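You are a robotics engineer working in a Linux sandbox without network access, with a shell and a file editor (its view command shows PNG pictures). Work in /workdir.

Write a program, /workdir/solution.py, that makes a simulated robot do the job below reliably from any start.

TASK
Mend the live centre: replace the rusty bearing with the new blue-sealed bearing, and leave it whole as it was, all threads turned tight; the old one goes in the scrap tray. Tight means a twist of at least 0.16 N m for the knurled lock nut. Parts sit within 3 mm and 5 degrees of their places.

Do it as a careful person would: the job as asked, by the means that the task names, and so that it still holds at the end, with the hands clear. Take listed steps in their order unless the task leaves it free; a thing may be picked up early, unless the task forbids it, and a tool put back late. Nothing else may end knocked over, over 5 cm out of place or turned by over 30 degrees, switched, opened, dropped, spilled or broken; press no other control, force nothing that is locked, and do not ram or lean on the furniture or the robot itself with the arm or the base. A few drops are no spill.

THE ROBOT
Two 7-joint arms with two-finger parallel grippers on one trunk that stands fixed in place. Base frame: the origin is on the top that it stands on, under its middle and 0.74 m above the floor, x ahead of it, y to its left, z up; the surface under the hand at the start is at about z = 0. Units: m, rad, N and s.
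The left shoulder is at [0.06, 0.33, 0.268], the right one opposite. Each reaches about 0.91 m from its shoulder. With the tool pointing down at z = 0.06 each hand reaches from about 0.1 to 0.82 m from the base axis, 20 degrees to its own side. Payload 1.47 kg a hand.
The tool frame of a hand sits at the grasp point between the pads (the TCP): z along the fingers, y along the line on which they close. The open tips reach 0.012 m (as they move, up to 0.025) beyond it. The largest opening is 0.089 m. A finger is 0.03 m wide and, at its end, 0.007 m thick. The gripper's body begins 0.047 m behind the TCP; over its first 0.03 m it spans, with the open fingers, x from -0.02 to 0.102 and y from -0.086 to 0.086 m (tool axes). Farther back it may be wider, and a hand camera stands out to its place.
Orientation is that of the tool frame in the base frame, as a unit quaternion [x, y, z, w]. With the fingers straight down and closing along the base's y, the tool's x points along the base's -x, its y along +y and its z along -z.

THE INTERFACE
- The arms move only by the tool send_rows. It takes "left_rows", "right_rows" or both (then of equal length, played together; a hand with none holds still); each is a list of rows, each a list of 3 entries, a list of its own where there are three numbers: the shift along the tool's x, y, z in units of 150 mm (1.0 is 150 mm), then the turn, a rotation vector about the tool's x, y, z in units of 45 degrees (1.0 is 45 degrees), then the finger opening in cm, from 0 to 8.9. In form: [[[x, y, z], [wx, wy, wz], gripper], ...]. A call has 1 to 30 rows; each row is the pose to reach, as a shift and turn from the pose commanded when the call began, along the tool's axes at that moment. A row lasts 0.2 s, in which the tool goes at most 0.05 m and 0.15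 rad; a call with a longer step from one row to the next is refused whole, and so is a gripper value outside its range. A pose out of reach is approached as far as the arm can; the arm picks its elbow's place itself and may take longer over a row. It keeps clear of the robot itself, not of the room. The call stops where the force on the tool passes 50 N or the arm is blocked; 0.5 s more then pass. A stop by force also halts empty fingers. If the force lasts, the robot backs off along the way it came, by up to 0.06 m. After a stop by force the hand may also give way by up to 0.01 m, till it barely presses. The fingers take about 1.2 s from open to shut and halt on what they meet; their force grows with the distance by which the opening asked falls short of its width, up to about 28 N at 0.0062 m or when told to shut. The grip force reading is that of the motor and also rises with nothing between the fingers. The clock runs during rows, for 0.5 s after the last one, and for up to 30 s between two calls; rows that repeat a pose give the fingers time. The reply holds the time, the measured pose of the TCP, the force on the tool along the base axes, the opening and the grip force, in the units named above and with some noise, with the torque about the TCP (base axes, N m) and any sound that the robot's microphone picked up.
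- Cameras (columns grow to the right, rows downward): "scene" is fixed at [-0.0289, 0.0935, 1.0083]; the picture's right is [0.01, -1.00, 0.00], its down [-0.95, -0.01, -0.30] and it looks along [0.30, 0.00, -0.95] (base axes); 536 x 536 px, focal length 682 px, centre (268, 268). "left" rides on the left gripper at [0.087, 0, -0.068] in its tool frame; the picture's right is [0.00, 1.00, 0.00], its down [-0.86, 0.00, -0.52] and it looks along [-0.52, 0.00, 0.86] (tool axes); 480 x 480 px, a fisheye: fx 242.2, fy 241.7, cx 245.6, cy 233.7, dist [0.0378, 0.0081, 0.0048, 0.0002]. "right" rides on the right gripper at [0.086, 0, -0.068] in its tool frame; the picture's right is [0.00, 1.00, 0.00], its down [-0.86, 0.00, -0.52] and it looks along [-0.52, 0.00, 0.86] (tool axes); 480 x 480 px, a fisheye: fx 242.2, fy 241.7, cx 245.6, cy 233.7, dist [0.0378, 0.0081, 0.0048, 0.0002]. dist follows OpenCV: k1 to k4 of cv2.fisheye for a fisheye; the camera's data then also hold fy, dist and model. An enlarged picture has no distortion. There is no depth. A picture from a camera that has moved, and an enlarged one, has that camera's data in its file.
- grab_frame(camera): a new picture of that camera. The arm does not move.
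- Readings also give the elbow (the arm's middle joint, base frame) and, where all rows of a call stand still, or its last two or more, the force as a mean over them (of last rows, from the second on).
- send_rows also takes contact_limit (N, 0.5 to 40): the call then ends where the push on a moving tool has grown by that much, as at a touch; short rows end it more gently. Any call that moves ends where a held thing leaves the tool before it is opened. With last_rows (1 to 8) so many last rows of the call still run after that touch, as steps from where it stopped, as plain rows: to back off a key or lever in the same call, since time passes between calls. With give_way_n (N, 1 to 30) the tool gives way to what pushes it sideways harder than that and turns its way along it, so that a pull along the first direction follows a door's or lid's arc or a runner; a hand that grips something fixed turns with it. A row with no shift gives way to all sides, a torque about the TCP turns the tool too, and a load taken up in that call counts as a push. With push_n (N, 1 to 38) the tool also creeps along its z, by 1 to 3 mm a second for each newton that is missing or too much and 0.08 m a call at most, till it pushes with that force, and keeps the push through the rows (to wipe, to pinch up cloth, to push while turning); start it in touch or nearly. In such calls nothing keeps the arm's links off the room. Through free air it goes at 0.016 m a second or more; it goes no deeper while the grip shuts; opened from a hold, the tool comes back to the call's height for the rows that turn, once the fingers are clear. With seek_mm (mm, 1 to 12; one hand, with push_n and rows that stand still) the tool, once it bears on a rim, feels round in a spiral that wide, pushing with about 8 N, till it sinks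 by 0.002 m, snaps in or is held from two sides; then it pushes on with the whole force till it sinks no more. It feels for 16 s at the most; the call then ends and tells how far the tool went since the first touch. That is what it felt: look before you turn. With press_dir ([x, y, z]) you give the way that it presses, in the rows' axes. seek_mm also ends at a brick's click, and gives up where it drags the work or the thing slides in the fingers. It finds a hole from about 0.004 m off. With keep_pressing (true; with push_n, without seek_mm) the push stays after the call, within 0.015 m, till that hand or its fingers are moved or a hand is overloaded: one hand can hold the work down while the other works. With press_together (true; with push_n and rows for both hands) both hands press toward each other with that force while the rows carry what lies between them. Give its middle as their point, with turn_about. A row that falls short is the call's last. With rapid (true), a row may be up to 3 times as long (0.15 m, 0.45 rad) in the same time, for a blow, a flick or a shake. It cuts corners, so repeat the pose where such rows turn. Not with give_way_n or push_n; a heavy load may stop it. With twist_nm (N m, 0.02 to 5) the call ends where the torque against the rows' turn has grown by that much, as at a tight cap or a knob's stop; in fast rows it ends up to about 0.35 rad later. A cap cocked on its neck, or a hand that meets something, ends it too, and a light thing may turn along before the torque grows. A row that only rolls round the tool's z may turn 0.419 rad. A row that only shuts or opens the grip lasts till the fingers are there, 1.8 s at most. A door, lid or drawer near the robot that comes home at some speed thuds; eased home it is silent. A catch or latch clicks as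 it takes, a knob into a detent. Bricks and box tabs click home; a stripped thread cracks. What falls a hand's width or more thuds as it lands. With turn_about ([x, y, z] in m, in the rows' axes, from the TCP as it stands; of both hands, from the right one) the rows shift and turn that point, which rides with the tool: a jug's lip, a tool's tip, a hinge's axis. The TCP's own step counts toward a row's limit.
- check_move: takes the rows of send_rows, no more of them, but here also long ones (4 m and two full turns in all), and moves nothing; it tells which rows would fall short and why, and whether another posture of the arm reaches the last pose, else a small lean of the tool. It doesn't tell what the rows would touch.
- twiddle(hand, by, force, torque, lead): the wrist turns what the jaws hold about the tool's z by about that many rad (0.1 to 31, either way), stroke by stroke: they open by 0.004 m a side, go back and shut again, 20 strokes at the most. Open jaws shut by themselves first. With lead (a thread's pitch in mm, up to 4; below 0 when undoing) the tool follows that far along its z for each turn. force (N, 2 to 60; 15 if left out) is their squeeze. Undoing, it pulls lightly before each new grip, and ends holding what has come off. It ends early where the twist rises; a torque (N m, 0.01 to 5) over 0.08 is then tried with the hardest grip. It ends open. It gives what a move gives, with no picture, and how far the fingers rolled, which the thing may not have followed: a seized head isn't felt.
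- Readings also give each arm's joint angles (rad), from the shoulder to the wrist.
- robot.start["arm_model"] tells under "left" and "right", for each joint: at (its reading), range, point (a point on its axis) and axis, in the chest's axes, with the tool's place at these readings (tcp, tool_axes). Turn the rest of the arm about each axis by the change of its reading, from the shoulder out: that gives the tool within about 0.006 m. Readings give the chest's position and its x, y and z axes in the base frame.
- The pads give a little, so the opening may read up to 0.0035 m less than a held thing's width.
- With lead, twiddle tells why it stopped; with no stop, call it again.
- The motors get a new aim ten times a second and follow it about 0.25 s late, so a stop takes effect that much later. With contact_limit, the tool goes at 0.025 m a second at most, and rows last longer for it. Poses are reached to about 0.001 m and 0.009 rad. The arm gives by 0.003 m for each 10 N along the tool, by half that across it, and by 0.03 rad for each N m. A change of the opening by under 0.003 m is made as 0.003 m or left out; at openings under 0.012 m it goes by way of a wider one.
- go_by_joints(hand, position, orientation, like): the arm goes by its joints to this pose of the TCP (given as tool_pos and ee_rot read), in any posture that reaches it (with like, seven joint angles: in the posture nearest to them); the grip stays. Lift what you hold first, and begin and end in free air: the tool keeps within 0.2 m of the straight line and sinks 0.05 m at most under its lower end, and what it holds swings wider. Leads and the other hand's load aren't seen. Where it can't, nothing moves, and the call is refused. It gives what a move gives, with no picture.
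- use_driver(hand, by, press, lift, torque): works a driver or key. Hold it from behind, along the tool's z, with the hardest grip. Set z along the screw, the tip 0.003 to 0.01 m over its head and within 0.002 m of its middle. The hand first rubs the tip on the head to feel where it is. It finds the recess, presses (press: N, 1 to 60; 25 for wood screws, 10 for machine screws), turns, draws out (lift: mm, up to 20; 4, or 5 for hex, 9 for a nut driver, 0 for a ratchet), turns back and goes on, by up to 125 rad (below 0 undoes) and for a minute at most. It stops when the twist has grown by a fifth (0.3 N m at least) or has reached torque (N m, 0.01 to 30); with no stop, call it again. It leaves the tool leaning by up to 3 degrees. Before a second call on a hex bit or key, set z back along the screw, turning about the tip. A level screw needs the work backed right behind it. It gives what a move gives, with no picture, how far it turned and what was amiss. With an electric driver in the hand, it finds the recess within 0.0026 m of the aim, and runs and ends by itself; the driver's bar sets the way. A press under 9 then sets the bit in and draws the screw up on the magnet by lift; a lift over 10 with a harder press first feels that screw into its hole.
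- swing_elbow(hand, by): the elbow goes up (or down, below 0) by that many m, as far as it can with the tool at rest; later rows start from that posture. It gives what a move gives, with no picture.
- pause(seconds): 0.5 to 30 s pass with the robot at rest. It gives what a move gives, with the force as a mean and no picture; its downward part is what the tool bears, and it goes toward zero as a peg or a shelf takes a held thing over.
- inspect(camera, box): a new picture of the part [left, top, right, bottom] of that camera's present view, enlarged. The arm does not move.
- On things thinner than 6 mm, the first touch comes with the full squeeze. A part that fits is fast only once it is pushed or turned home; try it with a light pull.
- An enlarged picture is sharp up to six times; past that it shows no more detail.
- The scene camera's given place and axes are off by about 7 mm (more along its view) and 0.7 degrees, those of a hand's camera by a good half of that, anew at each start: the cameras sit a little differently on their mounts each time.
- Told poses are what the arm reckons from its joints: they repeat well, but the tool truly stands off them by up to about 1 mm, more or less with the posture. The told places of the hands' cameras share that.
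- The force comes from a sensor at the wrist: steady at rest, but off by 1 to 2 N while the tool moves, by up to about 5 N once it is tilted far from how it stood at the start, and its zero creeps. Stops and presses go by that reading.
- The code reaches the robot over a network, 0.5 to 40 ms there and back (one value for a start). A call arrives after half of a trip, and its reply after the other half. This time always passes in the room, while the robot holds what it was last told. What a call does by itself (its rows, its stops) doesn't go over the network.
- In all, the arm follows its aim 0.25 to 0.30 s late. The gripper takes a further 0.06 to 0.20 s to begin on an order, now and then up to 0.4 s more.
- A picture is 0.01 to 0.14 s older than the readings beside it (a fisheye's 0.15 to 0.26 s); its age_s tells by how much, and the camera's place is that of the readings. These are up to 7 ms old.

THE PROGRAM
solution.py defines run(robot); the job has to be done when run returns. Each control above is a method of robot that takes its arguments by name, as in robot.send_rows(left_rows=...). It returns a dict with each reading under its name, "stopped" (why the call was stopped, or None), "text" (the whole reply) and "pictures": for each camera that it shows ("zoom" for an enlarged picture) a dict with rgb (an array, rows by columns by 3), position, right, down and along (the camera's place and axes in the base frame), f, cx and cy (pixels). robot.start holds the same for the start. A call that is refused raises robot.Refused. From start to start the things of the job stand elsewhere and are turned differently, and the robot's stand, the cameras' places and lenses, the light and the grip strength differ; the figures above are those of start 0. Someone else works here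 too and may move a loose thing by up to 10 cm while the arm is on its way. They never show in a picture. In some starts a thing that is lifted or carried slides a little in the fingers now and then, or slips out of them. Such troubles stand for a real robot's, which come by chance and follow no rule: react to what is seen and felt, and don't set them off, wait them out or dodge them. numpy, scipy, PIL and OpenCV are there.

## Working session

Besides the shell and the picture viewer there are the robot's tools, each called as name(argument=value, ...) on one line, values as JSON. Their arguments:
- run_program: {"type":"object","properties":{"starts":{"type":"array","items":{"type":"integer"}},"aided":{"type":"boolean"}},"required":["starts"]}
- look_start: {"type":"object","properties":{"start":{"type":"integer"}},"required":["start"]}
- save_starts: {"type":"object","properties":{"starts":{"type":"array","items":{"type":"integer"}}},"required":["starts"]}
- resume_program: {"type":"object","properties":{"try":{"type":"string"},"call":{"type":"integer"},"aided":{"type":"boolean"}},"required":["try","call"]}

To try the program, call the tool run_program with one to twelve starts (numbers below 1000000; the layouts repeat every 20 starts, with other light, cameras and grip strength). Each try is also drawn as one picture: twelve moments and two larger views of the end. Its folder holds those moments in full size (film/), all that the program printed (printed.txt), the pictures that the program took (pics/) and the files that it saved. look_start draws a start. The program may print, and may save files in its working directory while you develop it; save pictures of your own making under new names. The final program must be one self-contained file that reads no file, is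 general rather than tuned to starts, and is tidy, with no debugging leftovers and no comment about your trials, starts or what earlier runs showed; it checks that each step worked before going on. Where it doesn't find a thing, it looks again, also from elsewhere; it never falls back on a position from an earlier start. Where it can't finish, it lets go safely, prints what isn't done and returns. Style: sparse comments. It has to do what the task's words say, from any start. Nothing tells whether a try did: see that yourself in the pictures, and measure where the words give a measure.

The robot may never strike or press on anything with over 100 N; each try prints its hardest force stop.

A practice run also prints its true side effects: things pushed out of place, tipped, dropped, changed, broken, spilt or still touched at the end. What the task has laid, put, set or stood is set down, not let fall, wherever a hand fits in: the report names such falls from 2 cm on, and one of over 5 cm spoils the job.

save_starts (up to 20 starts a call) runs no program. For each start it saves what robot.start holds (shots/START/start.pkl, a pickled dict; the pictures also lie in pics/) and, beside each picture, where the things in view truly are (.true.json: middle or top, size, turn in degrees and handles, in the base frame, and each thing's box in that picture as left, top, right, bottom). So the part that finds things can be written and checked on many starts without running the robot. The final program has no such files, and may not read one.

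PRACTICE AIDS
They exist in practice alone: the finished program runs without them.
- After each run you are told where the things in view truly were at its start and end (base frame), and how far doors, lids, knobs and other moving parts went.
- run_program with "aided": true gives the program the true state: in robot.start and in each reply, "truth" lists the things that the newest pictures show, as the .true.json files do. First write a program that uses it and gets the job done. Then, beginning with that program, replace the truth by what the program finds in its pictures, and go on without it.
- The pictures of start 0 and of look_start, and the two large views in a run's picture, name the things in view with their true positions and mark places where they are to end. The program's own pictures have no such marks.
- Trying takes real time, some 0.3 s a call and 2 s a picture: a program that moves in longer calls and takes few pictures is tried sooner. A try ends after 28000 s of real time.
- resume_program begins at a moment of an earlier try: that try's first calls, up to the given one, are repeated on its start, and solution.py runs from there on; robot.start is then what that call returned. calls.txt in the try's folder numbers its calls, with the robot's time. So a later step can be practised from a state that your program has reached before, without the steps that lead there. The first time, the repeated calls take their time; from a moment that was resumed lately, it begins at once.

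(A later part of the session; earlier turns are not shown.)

```bash
cd /workdir; cat dev/p2.py
```

```text
# ---------------------------------------------------------------- the things of the job

SPINDLE_TOP = 0.0885
PITCH = 0.00175
YAWS = rz(np.arange(16) * np.pi / 8)


def distance(points, solid):
    """Distance to a box or cylinder given as (middle, axes, half sizes, radius about its z)."""
    middle, frame, half, radius = solid
    out = abs((points - middle) @ frame) - half
    across = np.linalg.norm(np.maximum(out[..., :2], 0), axis=-1) + np.minimum(out[..., :2].max(-1), 0) - radius
    outside = np.hypot(np.maximum(across, 0), np.maximum(out[..., 2], 0))
    return outside + np.minimum(np.maximum(across, out[..., 2]), 0)


def clearance(things, points):
    return np.min([np.ones(points.shape[:-1]), *[thing.gap(points) for thing in things]], 0)


def rod(start, end, radius):
    start, end = np.array(start, float), np.array(end, float)
    frame = Rotation.align_vectors([unit(end - start)], [UP])[0].as_matrix()
    return (start + end) / 2, frame, np.array([0, 0, np.linalg.norm(end - start) / 2]), radius


@dataclass(eq=False)
class Box:
    """A slab, or a tray if its floor lies below its height."""
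    name: str
    half: np.ndarray
    height: float
    floor: float
    colour: str
    probes: list
    ground: str = 'bench'
    base: np.ndarray = None
    frame: np.ndarray = None
    squat = toppled = False

    @property
    def size(self):
        return np.linalg.norm(self.half)

    def solid(self):
        return self.base + self.height / 2 * UP, self.frame, np.array([*self.half, self.height / 2]), 0.0

    def gap(self, points):
        hollow = self.base, self.frame, np.array([*self.half - 0.004, 1]) * (self.floor < self.height), 0.0
        return np.maximum(distance(points, self.solid()), -distance(points, hollow))

    def covers(self, points):
        return (abs((points - self.base) @ self.frame)[..., :2] < self.half).all(-1)

    def attitudes(self, fallen):
        return np.zeros((18, 3)), rz(np.arange(18) * np.pi / 18)

    def facing(self, bases, frames, eye):
        return bases, frames

    def outskirts(self, bases, frames, view):
        rim = ring(1, count=20)
        rim = rim / abs(rim).max(1, keepdims=True) * [*self.half + 0.016, 0]
        points = bases[:, None] + rim @ frames.transpose(0, 2, 1)
        return points + self.height * UP * (dot(points - bases[:, None], view.eye - points) < 0)[..., None]

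    def edges(self, view, base, frame):
        side = np.repeat(frame @ rz(np.arange(4) * np.pi / 2), 16, 0)
        half = np.repeat([self.half, self.half[::-1]] * 2, 16, 0)
        outward, along = side[:, :, 0], side[:, :, 1]
        points = base + half[:, :1] * outward + half[:, 1:] * np.tile(np.linspace(-0.88, 0.88, 16), 4)[:, None] * along
        points += self.height * UP * (dot(view.eye - points, outward) < 0)[:, None]
        return [(view, points, outward, along, self.colour, np.ones(len(points), bool))]


@dataclass(eq=False)
class Part:
    """A round part. Its circles are (radius, height, colour, colour inside or outside, near or far arc or all)."""
    name: str
    radius: float
    height: float
    seat: float
    hold: float
    circles: list
    probes: list
    ground: str = 'bench blue red'
    sided: bool = False
    toppled: list = None
    base: np.ndarray = None
    frame: np.ndarray = None

    @property
    def size(self):
        return np.hypot(self.radius, self.height / 2)

    @property
    def squat(self):
        return self.height < 2 * self.radius

    @property
    def shoulder(self):
        """The height at which fingertips astride the spindle come to rest on the part."""
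        return min(self.height, 0.0767)

    def rest(self, tilt):
        """The height of the middle over the ground. A tall part tapers, so it can lie with its tip down."""
        ends = np.maximum(np.cos(tilt), -np.cos(tilt) * (1 if self.squat else 0.2))
        return self.radius * abs(np.sin(tilt)) + self.height / 2 * ends

    def solid(self):
        middle = self.base + self.height / 2 * self.frame[:, 2]
        return middle, self.frame, np.array([0, 0, self.height / 2]), self.radius

    def gap(self, points):
        return distance(points, self.solid())

    def attitudes(self, fallen):
        """Ways to stand, lean or lie over a spot: the places of the base and the axes."""
        tilts, count = ((0.35, 0.7, 1.15, np.pi / 2), 16) if self.squat else ((1.15, np.pi / 2, 2.09), 32)
        yaws = rz(np.arange(count) * 2 * np.pi / count)
        frames = np.concatenate([yaws[:1], *[yaws @ ry(tilt) for tilt in tilts if fallen]])
        return self.rest(np.arccos(frames[:, 2, 2:])) * UP - self.height / 2 * frames[:, :, 2], frames

    def facing(self, bases, frames, eye):
        """The same poses with the part's x turned to the eye, and its top too if both ends look alike."""
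        axes = frames[:, :, 2]
        flip = (dot(eye - bases, axes) < self.height / 2)[:, None] & self.squat
        bases, axes = bases + self.height * flip * axes, np.where(flip, -axes, axes)
        sides = unit(np.cross(axes, eye - bases))
        return bases, np.stack([np.cross(sides, axes), sides, axes], -1)

    def outskirts(self, bases, frames, view):
        sight = view.eye - bases - self.height / 2 * frames[:, :, 2]
        margin = 0.0015 + 3 * np.linalg.norm(sight, axis=1)[:, None, None] / view.picture['f']
        rim = ring(1, count=16)
        ends = -np.sign(np.outer(dot(sight, frames[:, :, 2]), rim[:, 0]))[..., None]
        outline = (self.radius + margin) * rim + (self.height / 2 + ends * (self.height / 2 + margin)) * UP
        return bases[:, None] + outline @ frames.transpose(0, 2, 1)

    def edges(self, view, base, frame):
        radial = ring(1, count=48) @ frame.T
        found = []
        for radius, height, colour, side, arc in self.circles:
            points = base + radius * radial + height * frame[:, 2]
            seen = arc * dot(radial, unit(view.eye - points)) > (0.08 if arc else -1)
            found.append((view, points, side * radial, np.cross(frame[:, 2], radial), colour, seen))
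        return found


def bearing(name, radius, height, seat, hold, colour, inner, outer):
    circles = [(outer, height - 0.0003, colour, 1, 0), (inner, height - 0.0003, colour, -1, 0)]
    probes = [(colour, ring((inner + outer) / 2, height)), ('not-' + colour, ring(inner - 0.003, height, 6)),
              ('not-' + colour, ring(radius, height))]
    return Part(name, radius, height, seat, hold, circles, probes)


def sleeve(name, radius, height, seat, hold, colour, bore, shine='', shade='', more=()):
    circles = [(radius, height - 0.0005, colour, 1, -1), (radius, 0.0005, colour, 1, 1),
               (bore, height - 0.0005, colour, -1, 1), (bore, 0.0005, colour, -1, -1), *more]
    wall = max((radius + bore) / 2, radius - 0.003)
    probes = [(f'{colour} {shine}', ring(wall, height - 0.001)), (f'{colour} {shade}', ring(wall, 0.002, 8, 2.0))]
    return Part(name, radius, height, seat, hold, circles, probes)


def make_things():
    slab = lattice([-0.053, -0.035, -0.012, 0.012, 0.035, 0.053], [-0.035, -0.018, 0.0, 0.018, 0.035], [0.014])
    slab = slab.reshape(-1, 3)
    slab = slab[(np.hypot(slab[:, 0], slab[:, 1]) > 0.033) & (abs(slab[:, 0] * slab[:, 1]) < 0.0015)]
    plate = Box('plate', np.array([0.06, 0.0415]), 0.014, 0.014, 'blue', [('blue', slab)])
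    tub = lattice([-0.058, -0.03, 0, 0.03, 0.058], [-0.043, -0.022, 0, 0.022, 0.043], [0.027]).reshape(-1, 3)
    tray = Box('scrap tray', np.array([0.065, 0.05]), 0.028, 0.004, 'red', [('red', tub)])
    cone = Part('cone head', 0.026, 0.089, 0.032, 0.05,
                [(0.026, 0.054, 'grey', 1, 1), (0.026, 0.036, 'dark', -1, 1), (0.026, 0.031, 'dark', 1, 1),
                 (0.006, 0.089, 'grey', 1, -1)],
                [('steel glare', ring(0.004, 0.086, 8)), ('line', ring(0.026, 0.0335, 10, 0.9)),
                 ('steel bench', np.vstack([ring(0.012, 0.078, 6), ring(0.021, 0.062, 6)]))])
    # Tip down, the taper mirrors the bench and the barrel shines instead.
    cone.toppled = [('steel glare', np.vstack([ring(0.026, z, 3, 0.9) for z in (0.003, 0.02, 0.042, 0.051)])),
                    cone.probes[1], (cone.ground, lattice([0], [-0.03, 0.03], [0.005, 0.025, 0.05]).reshape(-1, 3))]
    nut = sleeve('lock nut', 0.0148, 0.013, 0.077, 0.0275, 'black', 0.006,
                 more=[(0.0146, 0.013, 'grey', 1, 1), (0.0065, 0.013, 'grey', -1, -1)])
    nut.probes = [('black steel', ring(0.0115, 0.013)),
                  ('dark', np.vstack([ring(0.0145, 0.005, 6, 0.9), ring(-0.003, 0.013, 3, 1.0)]))]
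    cone.sided = nut.sided = True
    red = bearing('red bearing', 0.0175, 0.011, 0.066, 0.0259, 'red', 0.01, 0.0153)
    spacer = sleeve('spacer', 0.015, 0.018, 0.048, 0.029, 'brass', 0.0103, shine='glare', shade='dark')
    rusty = sleeve('rusty bearing', 0.021, 0.012, 0.036, 0.0253, 'rust', 0.01, shade='dark')
    blue = bearing('blue bearing', 0.021, 0.012, 0.036, 0.0253, 'blue', 0.0125, 0.0183)
    spindle = Part('spindle', 0.016, SPINDLE_TOP, 0.0, 0.0, [], [])
    return plate, tray, spindle, cone, nut, red, spacer, rusty, blue


def vote(views, votes, thing, bases, frames):
    return np.sort([scan(view, thing, bases, frames) for view in views], 0)[-votes:].mean(0)


def polish(views, votes, part, others, base, frame):
    """Lets a part that may be propped up on something drift in place and tilt to where it scores best."""
    noise = np.random.default_rng(0).normal(size=(2, 1500, 3)) * (np.arange(1500) > 0)[:, None]
    for spread in (0.008, 0.006, 0.004, 0.002, 0.001):
        frames = turn(spread / part.size * noise[0]) @ frame
        middles = base + part.height / 2 * frame[:, 2] + spread * noise[1]
        bases = middles - part.height / 2 * frames[:, :, 2]
        score = vote(views, votes, part, bases, frames) * (clearance(others, middles) > 0.004)
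        base, frame = bases[np.argmax(score)], frames[np.argmax(score)]
    (base,), (frame,) = part.facing(base[None], frame[None], base + 9 * UP)
    return score.max(), base, frame


def search(views, thing, others, middle, reach, step, votes=1, fallen=False):
    """Scans round a place for a thing. Returns up to four finds (score, base, axes), by the best views' votes."""
    step *= 3 if isinstance(thing, Box) else 1
    across = np.arange(-reach, reach, step)
    spots = lattice(middle[0] + across, middle[1] + across, [0.0])[:, :, 0]
    tinted = [view.shows(thing.probes[0][0], spots + thing.height / 2 * UP) > 0.5 for view in views]
    spots = spots[maximum_filter(np.any(tinted, 0), int(1.4 * thing.size / step))]
    for other in others:
        if isinstance(other, Box) and isinstance(thing, Part):
            spots[other.covers(spots), 2] = other.floor
    shifts, frames = thing.attitudes(fallen)
    leaning = abs(frames[:, 2, 2] - 0.5) < 0.49
    vacant = clearance(others, spots + 0.01 * UP) > 0.003
    propped = clearance(others, spots + (thing.size + 0.001) * UP) < thing.size
    spot, attitude = np.nonzero(vacant[:, None] & (propped[:, None] | ~leaning))
    batches = zip(*[np.array_split(index, len(spot) // 20000 + 1) for index in (spot, attitude)])
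    score = np.concatenate([vote(views, votes, thing, spots[at] + shifts[how], frames[how]) - 0.04 * leaning[how]
                            for at, how in batches])
    finds = []
    while len(finds) < 4 and score.max(initial=0) > 0.2:
        best = np.argmax(score)
        near = (np.linalg.norm(spots - spots[spot[best]], axis=1) < 0.03)[spot]
        alike = near & (attitude == attitude[best]) & (score > score[best] - 0.03)
        finds.append((score[best], spots[spot[alike]].mean(0) + shifts[attitude[best]], frames[attitude[best]]))
        score[near] = 0
    return finds


def locate(views, thing, others, middle, frame):
    """The score, base and axes of a thing that close views show near a supposed pose."""
    finds = [(0.0, middle - thing.height / 2 * frame[:, 2], frame)]
    if len(views) > 1:
        votes = np.clip(len(views) - 1, 2, 4)
        finds = search(views, thing, others, middle, max(thing.size, 0.02), 0.0015, votes, True)[:1] + finds
        if thing.squat and finds[0][0] < 0.7:
            best = max([polish(views, votes, thing, others, *find[1:]) for find in finds], key=lambda find: find[0])
            if best[0] > max(finds[0][0] + 0.2, 0.62):
                return best
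    return finds[0]
```

```bash
cd /workdir; cat dev/p3.py
```

```text
# ---------------------------------------------------------------- the arms

UPPER, FORE, WRIST = np.array([[0.0525, 0, 0.293], [-0.0775, 0, 0.3425], [-0.076, 0, 0.2468]])
TIP = 0.025
WIDEST = 0.089


class Trouble(Exception):
    """The job cannot go on."""


class Mishap(Exception):
    """A step went wrong and may be tried again."""


class Bump(Exception):
    """The hand was stopped on a way that seemed free."""


class Link:
    """Passes calls on to the robot, keeps its newest readings and ends a job that runs on and on."""

    def __init__(self, robot):
        self.robot, self.readings, self.calls_left = robot, dict(robot.start), 1500

    def __call__(self, control, **arguments):
        self.calls_left -= 1
        if self.calls_left == 0:
            raise Trouble('too many attempts')
        reply = getattr(self.robot, control)(**arguments)
        self.readings.update(reply)
        return reply


class Arm:
    def __init__(self, link, name):
        self.link, self.name = link, name
        self.sign = -1 if name == 'left' else 1
        model = link.readings['arm_model'][name]
        self.shoulder = np.add(link.readings['chest position'], model['point'][0])
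        self.limits = np.array(model['range']).T
        self.pos, self.rot = self.pose()
        self.opening = min(float(self.read('grip_width')), WIDEST)
        self.mount = np.zeros(6)
        self.held = self.grip = None

    def read(self, name):
        return np.array(self.link.readings[f'{self.name}_{name}'])

    def pose(self):
        return self.read('tool_pos'), Rotation.from_quat(self.read('ee_rot')).as_matrix()

    def posture(self, pos, rot):
        """The joint angles that reach the poses with the elbow upright, or NaN."""
        upper, fore = np.linalg.norm(UPPER), np.linalg.norm(FORE)
        crank, kink = np.arctan2(UPPER[0], UPPER[2]), np.arctan2(FORE[0], FORE[2])
        along = rot[..., 2]
        ahead = unit(np.cross(np.cross(UP, pos - self.shoulder), along))
        for _ in range(8):
            wrist = pos - WRIST[2] * along - WRIST[0] * ahead - self.shoulder
            cosine = (dot(wrist, wrist) - upper ** 2 - fore ** 2) / (2 * upper * fore)
            bend = np.arccos(np.clip(cosine, -1, 1))
            heading = np.arctan2(wrist[..., 1], wrist[..., 0])
            lean = np.arccos(unit(wrist)[..., 2]) - crank - np.arctan2(fore * np.sin(bend), upper + fore * cosine)
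            forearm = rz(heading) @ ry(lean + bend + crank - kink)
            side = unit(np.cross(forearm[..., 2], along))
            before, ahead = ahead, np.cross(side, along)
        x, y, z = np.moveaxis((along[..., None, :] @ forearm)[..., 0, :], -1, 0)
        roll = np.arctan2(-dot(side, rot[..., 0]), -dot(ahead, rot[..., 0]))
        joints = np.stack([self.sign * heading, lean, 0 * lean, bend + crank - kink, self.sign * np.arctan2(y, x),
                           np.arccos(np.clip(z, -1, 1)), self.sign * roll], -1)
        return np.where(((cosine < 0.97) & (dot(before, ahead) > 0.999))[..., None], joints, np.nan)

    def effort(self, joints):
        slack = np.minimum(joints - self.limits[0], self.limits[1] - joints)
        cost = (np.maximum(1.5 - 10 * slack, 0) ** 2).sum(-1) + 200 * (slack.min(-1) < 0.02)
        return np.nan_to_num(cost, nan=np.inf)

    def chain(self, joints):
        """The places of elbow, wrist and tool, and the tool's axes."""
        q = np.moveaxis(np.nan_to_num(joints), -1, 0)
        upper = rz(self.sign * q[0]) @ ry(q[1]) @ rz(self.sign * q[2])
        fore = upper @ ry(q[3])
        last = fore @ rz(self.sign * q[4]) @ ry(q[5])
        elbow = self.shoulder + upper @ UPPER
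        wrist = elbow + fore @ FORE
        return elbow, wrist, wrist + last @ WRIST, last @ rz(self.sign * q[6] + np.pi)

    def spheres(self, joints, opening):
        """Middles and radii of balls that cover the hand's load, the fingertips, the rest of the hand and the arm."""
        elbow, wrist, pos, rot = self.chain(joints)
        half = opening / 2
        load = (*self.grip[0] + 0.7 * self.held.radius * self.grip[1], self.held.radius) if self.held else (0, 0, 0, 0)
        hand = [load, *[(x, s * (half + 0.004), 0.017, 0.007) for x in (-0.009, 0.009) for s in (-1, 1)],
                *[(0, s * y, z, r) for s in (-1, 1) for y, z, r in
                  ((half + 0.008, -0.008, 0.016), (half + 0.02, -0.045, 0.022), (0.035, -0.08, 0.034))],
                (0.055, 0, -0.09, 0.022), (0.1, 0, -0.083, 0.028), (-0.04, 0, -0.092, 0.024),
                (0, 0, -0.14, 0.042), (0, 0, -0.2, 0.045), (0, 0, -0.26, 0.045)]
        hand = np.array(hand)
        middles = pos[..., None, :] + hand[:, :3] @ np.swapaxes(rot, -1, -2)
        links = np.stack([wrist + share * (elbow - wrist) for share in (0, 0.33, 0.67, 1)], -2)
        return np.concatenate([middles, links], -2), np.concatenate([hand[:, 3], [0.06, 0.06, 0.07, 0.08]])

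    def gap(self, points):
        elbow, wrist, pos, _ = self.chain(self.read('joint angles'))
        joints = [0.9 * self.shoulder + 0.1 * elbow, elbow, wrist, pos]
        return np.min([distance(points, rod(*ends, 0.0)) for ends in zip(joints, joints[1:])], 0) - 0.125

    def rows(self, poses):
        return [[(self.rot.T @ (pos - self.pos) / 0.15).tolist(),
                 (Rotation.from_matrix(self.rot.T @ rot).as_rotvec() / (np.pi / 4)).tolist(), float(100 * opening)]
                for pos, rot, opening in poses]

    def is_at(self, pos, rot, slack=1):
        at, axes = self.pose()
        return max(np.linalg.norm(at - pos) / 0.005, Rotation.from_matrix(rot.T @ axes).magnitude() / 0.04) < slack

    def excess(self, part, axis):
        """How much wider the fingers stand than a part is whose axis lies so in the hand."""
        return self.read('grip_width') - (part.height if abs(axis[1]) > 0.7 else 2 * part.radius)

    def check_hold(self):
        if self.held and not self.opening and self.excess(self.held, self.grip[1]) < -0.005:
            part, self.held = self.held, None
            part.base = self.pos
            raise Mishap(f'the {part.name} has slipped out')

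    def follow(self, poses, **options):
        """Plays poses (place, axes, opening) and keeps track of the commanded one. Returns whether all were reached."""
        reply = self.link('send_rows', **{f'{self.name}_rows': self.rows(poses)}, **options)
        pos, rot, self.opening = poses[-1]
        arrived = not reply['stopped'] and self.is_at(pos, rot)
        at, axes = self.pose()
        if arrived and 'push_n' not in options:
            self.pos, self.rot = pos, rot
        elif 'measured' in (reply['stopped'] or '') or np.linalg.norm((at - pos)[:2]) > 0.0015:
            self.pos, self.rot = at, axes
        else:
            self.pos = pos + UP * (at - pos)
            self.rot = rz(Rotation.from_matrix(axes @ rot.T).as_rotvec()[2]) @ rot
        self.check_hold()
        return arrived

    def line(self, pos, rot=None, step=0.03, **options):
        rot = self.rot if rot is None else rot
        way = Rotation.from_matrix(rot @ self.rot.T).as_rotvec()
        count = int(max(np.linalg.norm(pos - self.pos) / step, np.linalg.norm(way) / 0.14)) + 1
        poses = [(self.pos + share * (pos - self.pos), turn(share * way) @ self.rot, self.opening)
                 for share in np.arange(1, count + 1) / count]
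        return all(self.follow(poses[k:k + 30], **options) for k in range(0, count, 30))

    def still(self, count=2, opening=None, **options):
        return self.follow([(self.pos, self.rot, self.opening if opening is None else opening)] * count, **options)

    def can_play(self, poses):
        reply = self.link('check_move', **{f'{self.name}_rows': self.rows(poses)})
        return 'every row is in reach' in reply['text']

    def got_near(self, pos, rot):
        if 'force' in (self.link.readings['stopped'] or ''):
            raise Bump
        return self.is_at(pos, rot, 4)

    def swing(self, pos, rot):
        """Goes by the joints, or else by rows along the way that they would take. Returns whether it got near."""
        joints = self.posture(pos, rot)
        try:
            self.link('go_by_joints', hand=self.name, position=pos.tolist(),
                      orientation=Rotation.from_matrix(rot).as_quat().tolist(), like=joints.tolist())
        except self.link.robot.Refused:
            places, rots = self.chain(np.linspace(self.read('joint angles'), joints, 7)[1:-1])[2:]
            return all(self.line(*stop) or self.got_near(*stop) for stop in [*zip(places, rots), (pos, rot)])
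        self.pos, self.rot = (pos, rot) if self.is_at(pos, rot) else self.pose()
        self.check_hold()
        return self.got_near(pos, rot)

    def look(self):
        time.sleep(0.25)
        return View(self.link('grab_frame', camera=self.name)['pictures'][self.name], self.pose(), self.mount)

    def zoom(self, view, middle, radius):
        """An enlarged picture of a ball that lies in the present view."""
        half = np.clip(view.picture['f'] * radius / np.linalg.norm(middle - view.eye), 30, 170)
        size = view.picture['rgb'].shape[0]
        column, row = np.clip(view.project(middle), half, size - half - 1)
        box = [int(edge) for edge in (column - half, row - half, column + half, row + half)]
        picture = self.link('inspect', camera=self.name, box=box)['pictures']['zoom']
        return View(picture, view.tool, self.mount, view.bench)


# ---------------------------------------------------------------- the room

class Room:
    """The space over the bench. A cell is free if the bench was seen through it, or if nothing could hold it up."""
    CELL, TALLEST = 0.01, 0.28

    def __init__(self, middle, arms):
        across = np.arange(-0.6, 0.6, self.CELL)
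        self.cells = lattice(middle[0] + across, middle[1] + across, np.arange(0.005, self.TALLEST + 0.02, self.CELL))
        self.free = self.cells[..., 2] > self.TALLEST
        for foot in (np.zeros(3), *[arm.shoulder for arm in arms]):
            self.free |= np.linalg.norm((self.cells - foot)[..., :2], axis=-1) < 0.16
        self.field = None
        self.floor = lattice(middle[0] + 2 * across, middle[1] + 2 * across, [0.0])[:, :, 0]
        self.bench = np.zeros(self.floor.shape[:2], np.uint8)
        self.walls = []
        self.visited = np.array([[arm.shoulder, *arm.chain(arm.read('joint angles'))[:3]] for arm in arms])
        self.solids = [rod([0, 0, 0], [0, 0, 0.04], 0.05), rod([0, 0, 0.04], [-0.2, 0, 0.8], 0.022),
                       (np.array([-0.022, 0, 0.09]), np.eye(3), np.array([0.098, 0.025, 0.015]), 0.0)]
        for arm in arms:
            self.solids += [rod(arm.shoulder * [1, 1, 0], arm.shoulder, 0.05),
                            rod(arm.shoulder - 0.07 * UP, arm.shoulder + 0.05 * UP, 0.07)]

    def add_view(self, view):
        self.bench |= view.shows('bench', self.floor) > 0.5
        if view.picture.get('model') == 'fisheye':
            hidden = self.cells[~self.free]
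            self.free[~self.free] = (view.shows('open', hidden) > 0.5) & ~view.behind_hand(hidden)
            self.field = None

    def account_for(self, solid):
        self.free |= distance(self.cells[:, :, :1], solid) < 0.02
        self.field = None

    def raise_walls(self, plate):
        """Where the bench is last seen on either side, a wall may stand; so may one well behind the plate."""
        seen = self.floor[cv2.morphologyEx(self.bench, cv2.MORPH_OPEN, np.ones((3, 3), np.uint8)) > 0]
        side, back = plate.frame[:, 0], plate.frame[:, 1] * np.sign(plate.frame[:, 1] @ (plate.base + [0.2, 0, 0]))
        walls = [(way, (seen @ way).max(initial=-9) - 0.05) for way in (side, -side)]
        walls.append((back, plate.base @ back + 0.45))
        self.walls = [(way, max(offset, (self.visited @ way).max() + 0.1)) for way, offset in walls]

    def gap(self, points):
        if self.field is None:
            free = self.free | (distance_transform_edt(np.logical_or.accumulate(self.free, axis=2)) > 6)
            self.field = self.CELL * (distance_transform_edt(free) - distance_transform_edt(~free) - 0.5)
        index = (points - self.cells[0, 0, 0]) / self.CELL
        gap = map_coordinates(self.field, np.moveaxis(index, -1, 0), order=1, mode='nearest')
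        gap = gap + np.maximum(points[..., 2] - self.cells[0, 0, -1, 2], 0)
        return np.min([gap - 0.012, *[distance(points, solid) for solid in self.solids],
                       *[offset - points @ way for way, offset in self.walls]], 0)


class Pilot:
    """Moves an arm clear of the room, of the other arm and of the things on the bench."""

    def __init__(self, arm, other, room, things):
        self.arm, self.other, self.room, self.things = arm, other, room, things
        self.bumps = 0

    def strain(self, joints, opening, spare=()):
        """A cost that is 0 with room to spare and 1 where a centimetre of margin is missing."""
        middles, radii = self.arm.spheres(joints, opening)
        things = [thing for thing in self.things if thing.base is not None and thing not in (self.arm.held, *spare)]
        gap = clearance([self.room, self.other, *things], middles)
        gap[..., 5:] = np.minimum(gap[..., 5:], middles[..., 5:, 2])
        return self.arm.effort(joints) + (np.maximum(1.2 + 100 * (radii - gap), 0) ** 2).sum(-1)

    def cost(self, places, rots, opening, spare=()):
        return self.strain(self.arm.posture(places, rots), opening, spare)

    def approach_cost(self, places, rots, lift, opening, spare=()):
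        costs = [self.cost(places - share * lift * rots[:, :, 2], rots, opening, spare) for share in (0, 0.3, 0.6, 1)]
        return costs[0] + np.max(costs[1:], 0)

    def turning_cost(self, places, rots, angle, opening, spare=()):
        joints = self.arm.posture(places, rz(np.linspace(0, angle, 7))[:, None] @ rots)
        return self.strain(joints, opening, spare).max(0) + 1000 * (np.ptp(joints[..., 6], axis=0) > np.pi)

    def travel(self, pos, rot):
        """Takes the lowest way that seems clear; after a bump, a high one."""
        arm, routes = self.arm, []
        if arm.is_at(pos, rot):
            return arm.line(pos, rot)
        for height in (0, 0.17, 0.2, 0.25, 0.33, 0.42):
            stops = [(np.append(at[:2], height), axes) for at, axes in ((arm.pos, arm.rot), (pos, rot))
                     if at[2] < height - 0.01] + [(pos, rot)]
            joints = [arm.read('joint angles'), *[arm.posture(*stop) for stop in stops]]
            path = np.concatenate([np.linspace(*leg, 30) for leg in zip(joints, joints[1:])])
            strain = self.strain(path, arm.opening)
            climb = max(height, arm.pos[2], pos[2]) * (1 + 7 * bool(arm.held) - 20 * self.bumps)
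            routes.append((strain.max() + strain.mean() + climb + 0.01 * len(stops), stops))
        routes.sort(key=lambda route: route[0])
        try:
            return any(all(arm.swing(*stop) for stop in stops) and arm.is_at(pos, rot)
                       for cost, stops in routes[:3] if cost < min(routes[0][0] + 3, 1e6))
        except Bump:
            self.bumps = 1
            return False

    def hover(self, places, rots, lift, opening, extra=0.0, spare=()):
        """Goes to where the hand can come straight forward to the best of the given poses. Returns its index."""
        arm = self.arm
        behind = places - lift * rots[:, :, 2]
        joints = np.nan_to_num(arm.posture(behind, rots))
        cost = self.approach_cost(places, rots, lift, opening, spare) + extra
        cost += 0.1 * abs(joints - arm.read('joint angles')).max(-1)
        for _ in range(8):
            best = np.argmin(cost)
            if cost[best] > 100:
                break
            if self.travel(behind[best], rots[best]) and arm.can_play([(places[best], rots[best], arm.opening)]):
                return best
            cost += 4 * np.exp(-abs(joints - joints[best]).max(-1) / 0.5)
            cost[best] = np.inf
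        raise Mishap('the hand cannot get there')
```

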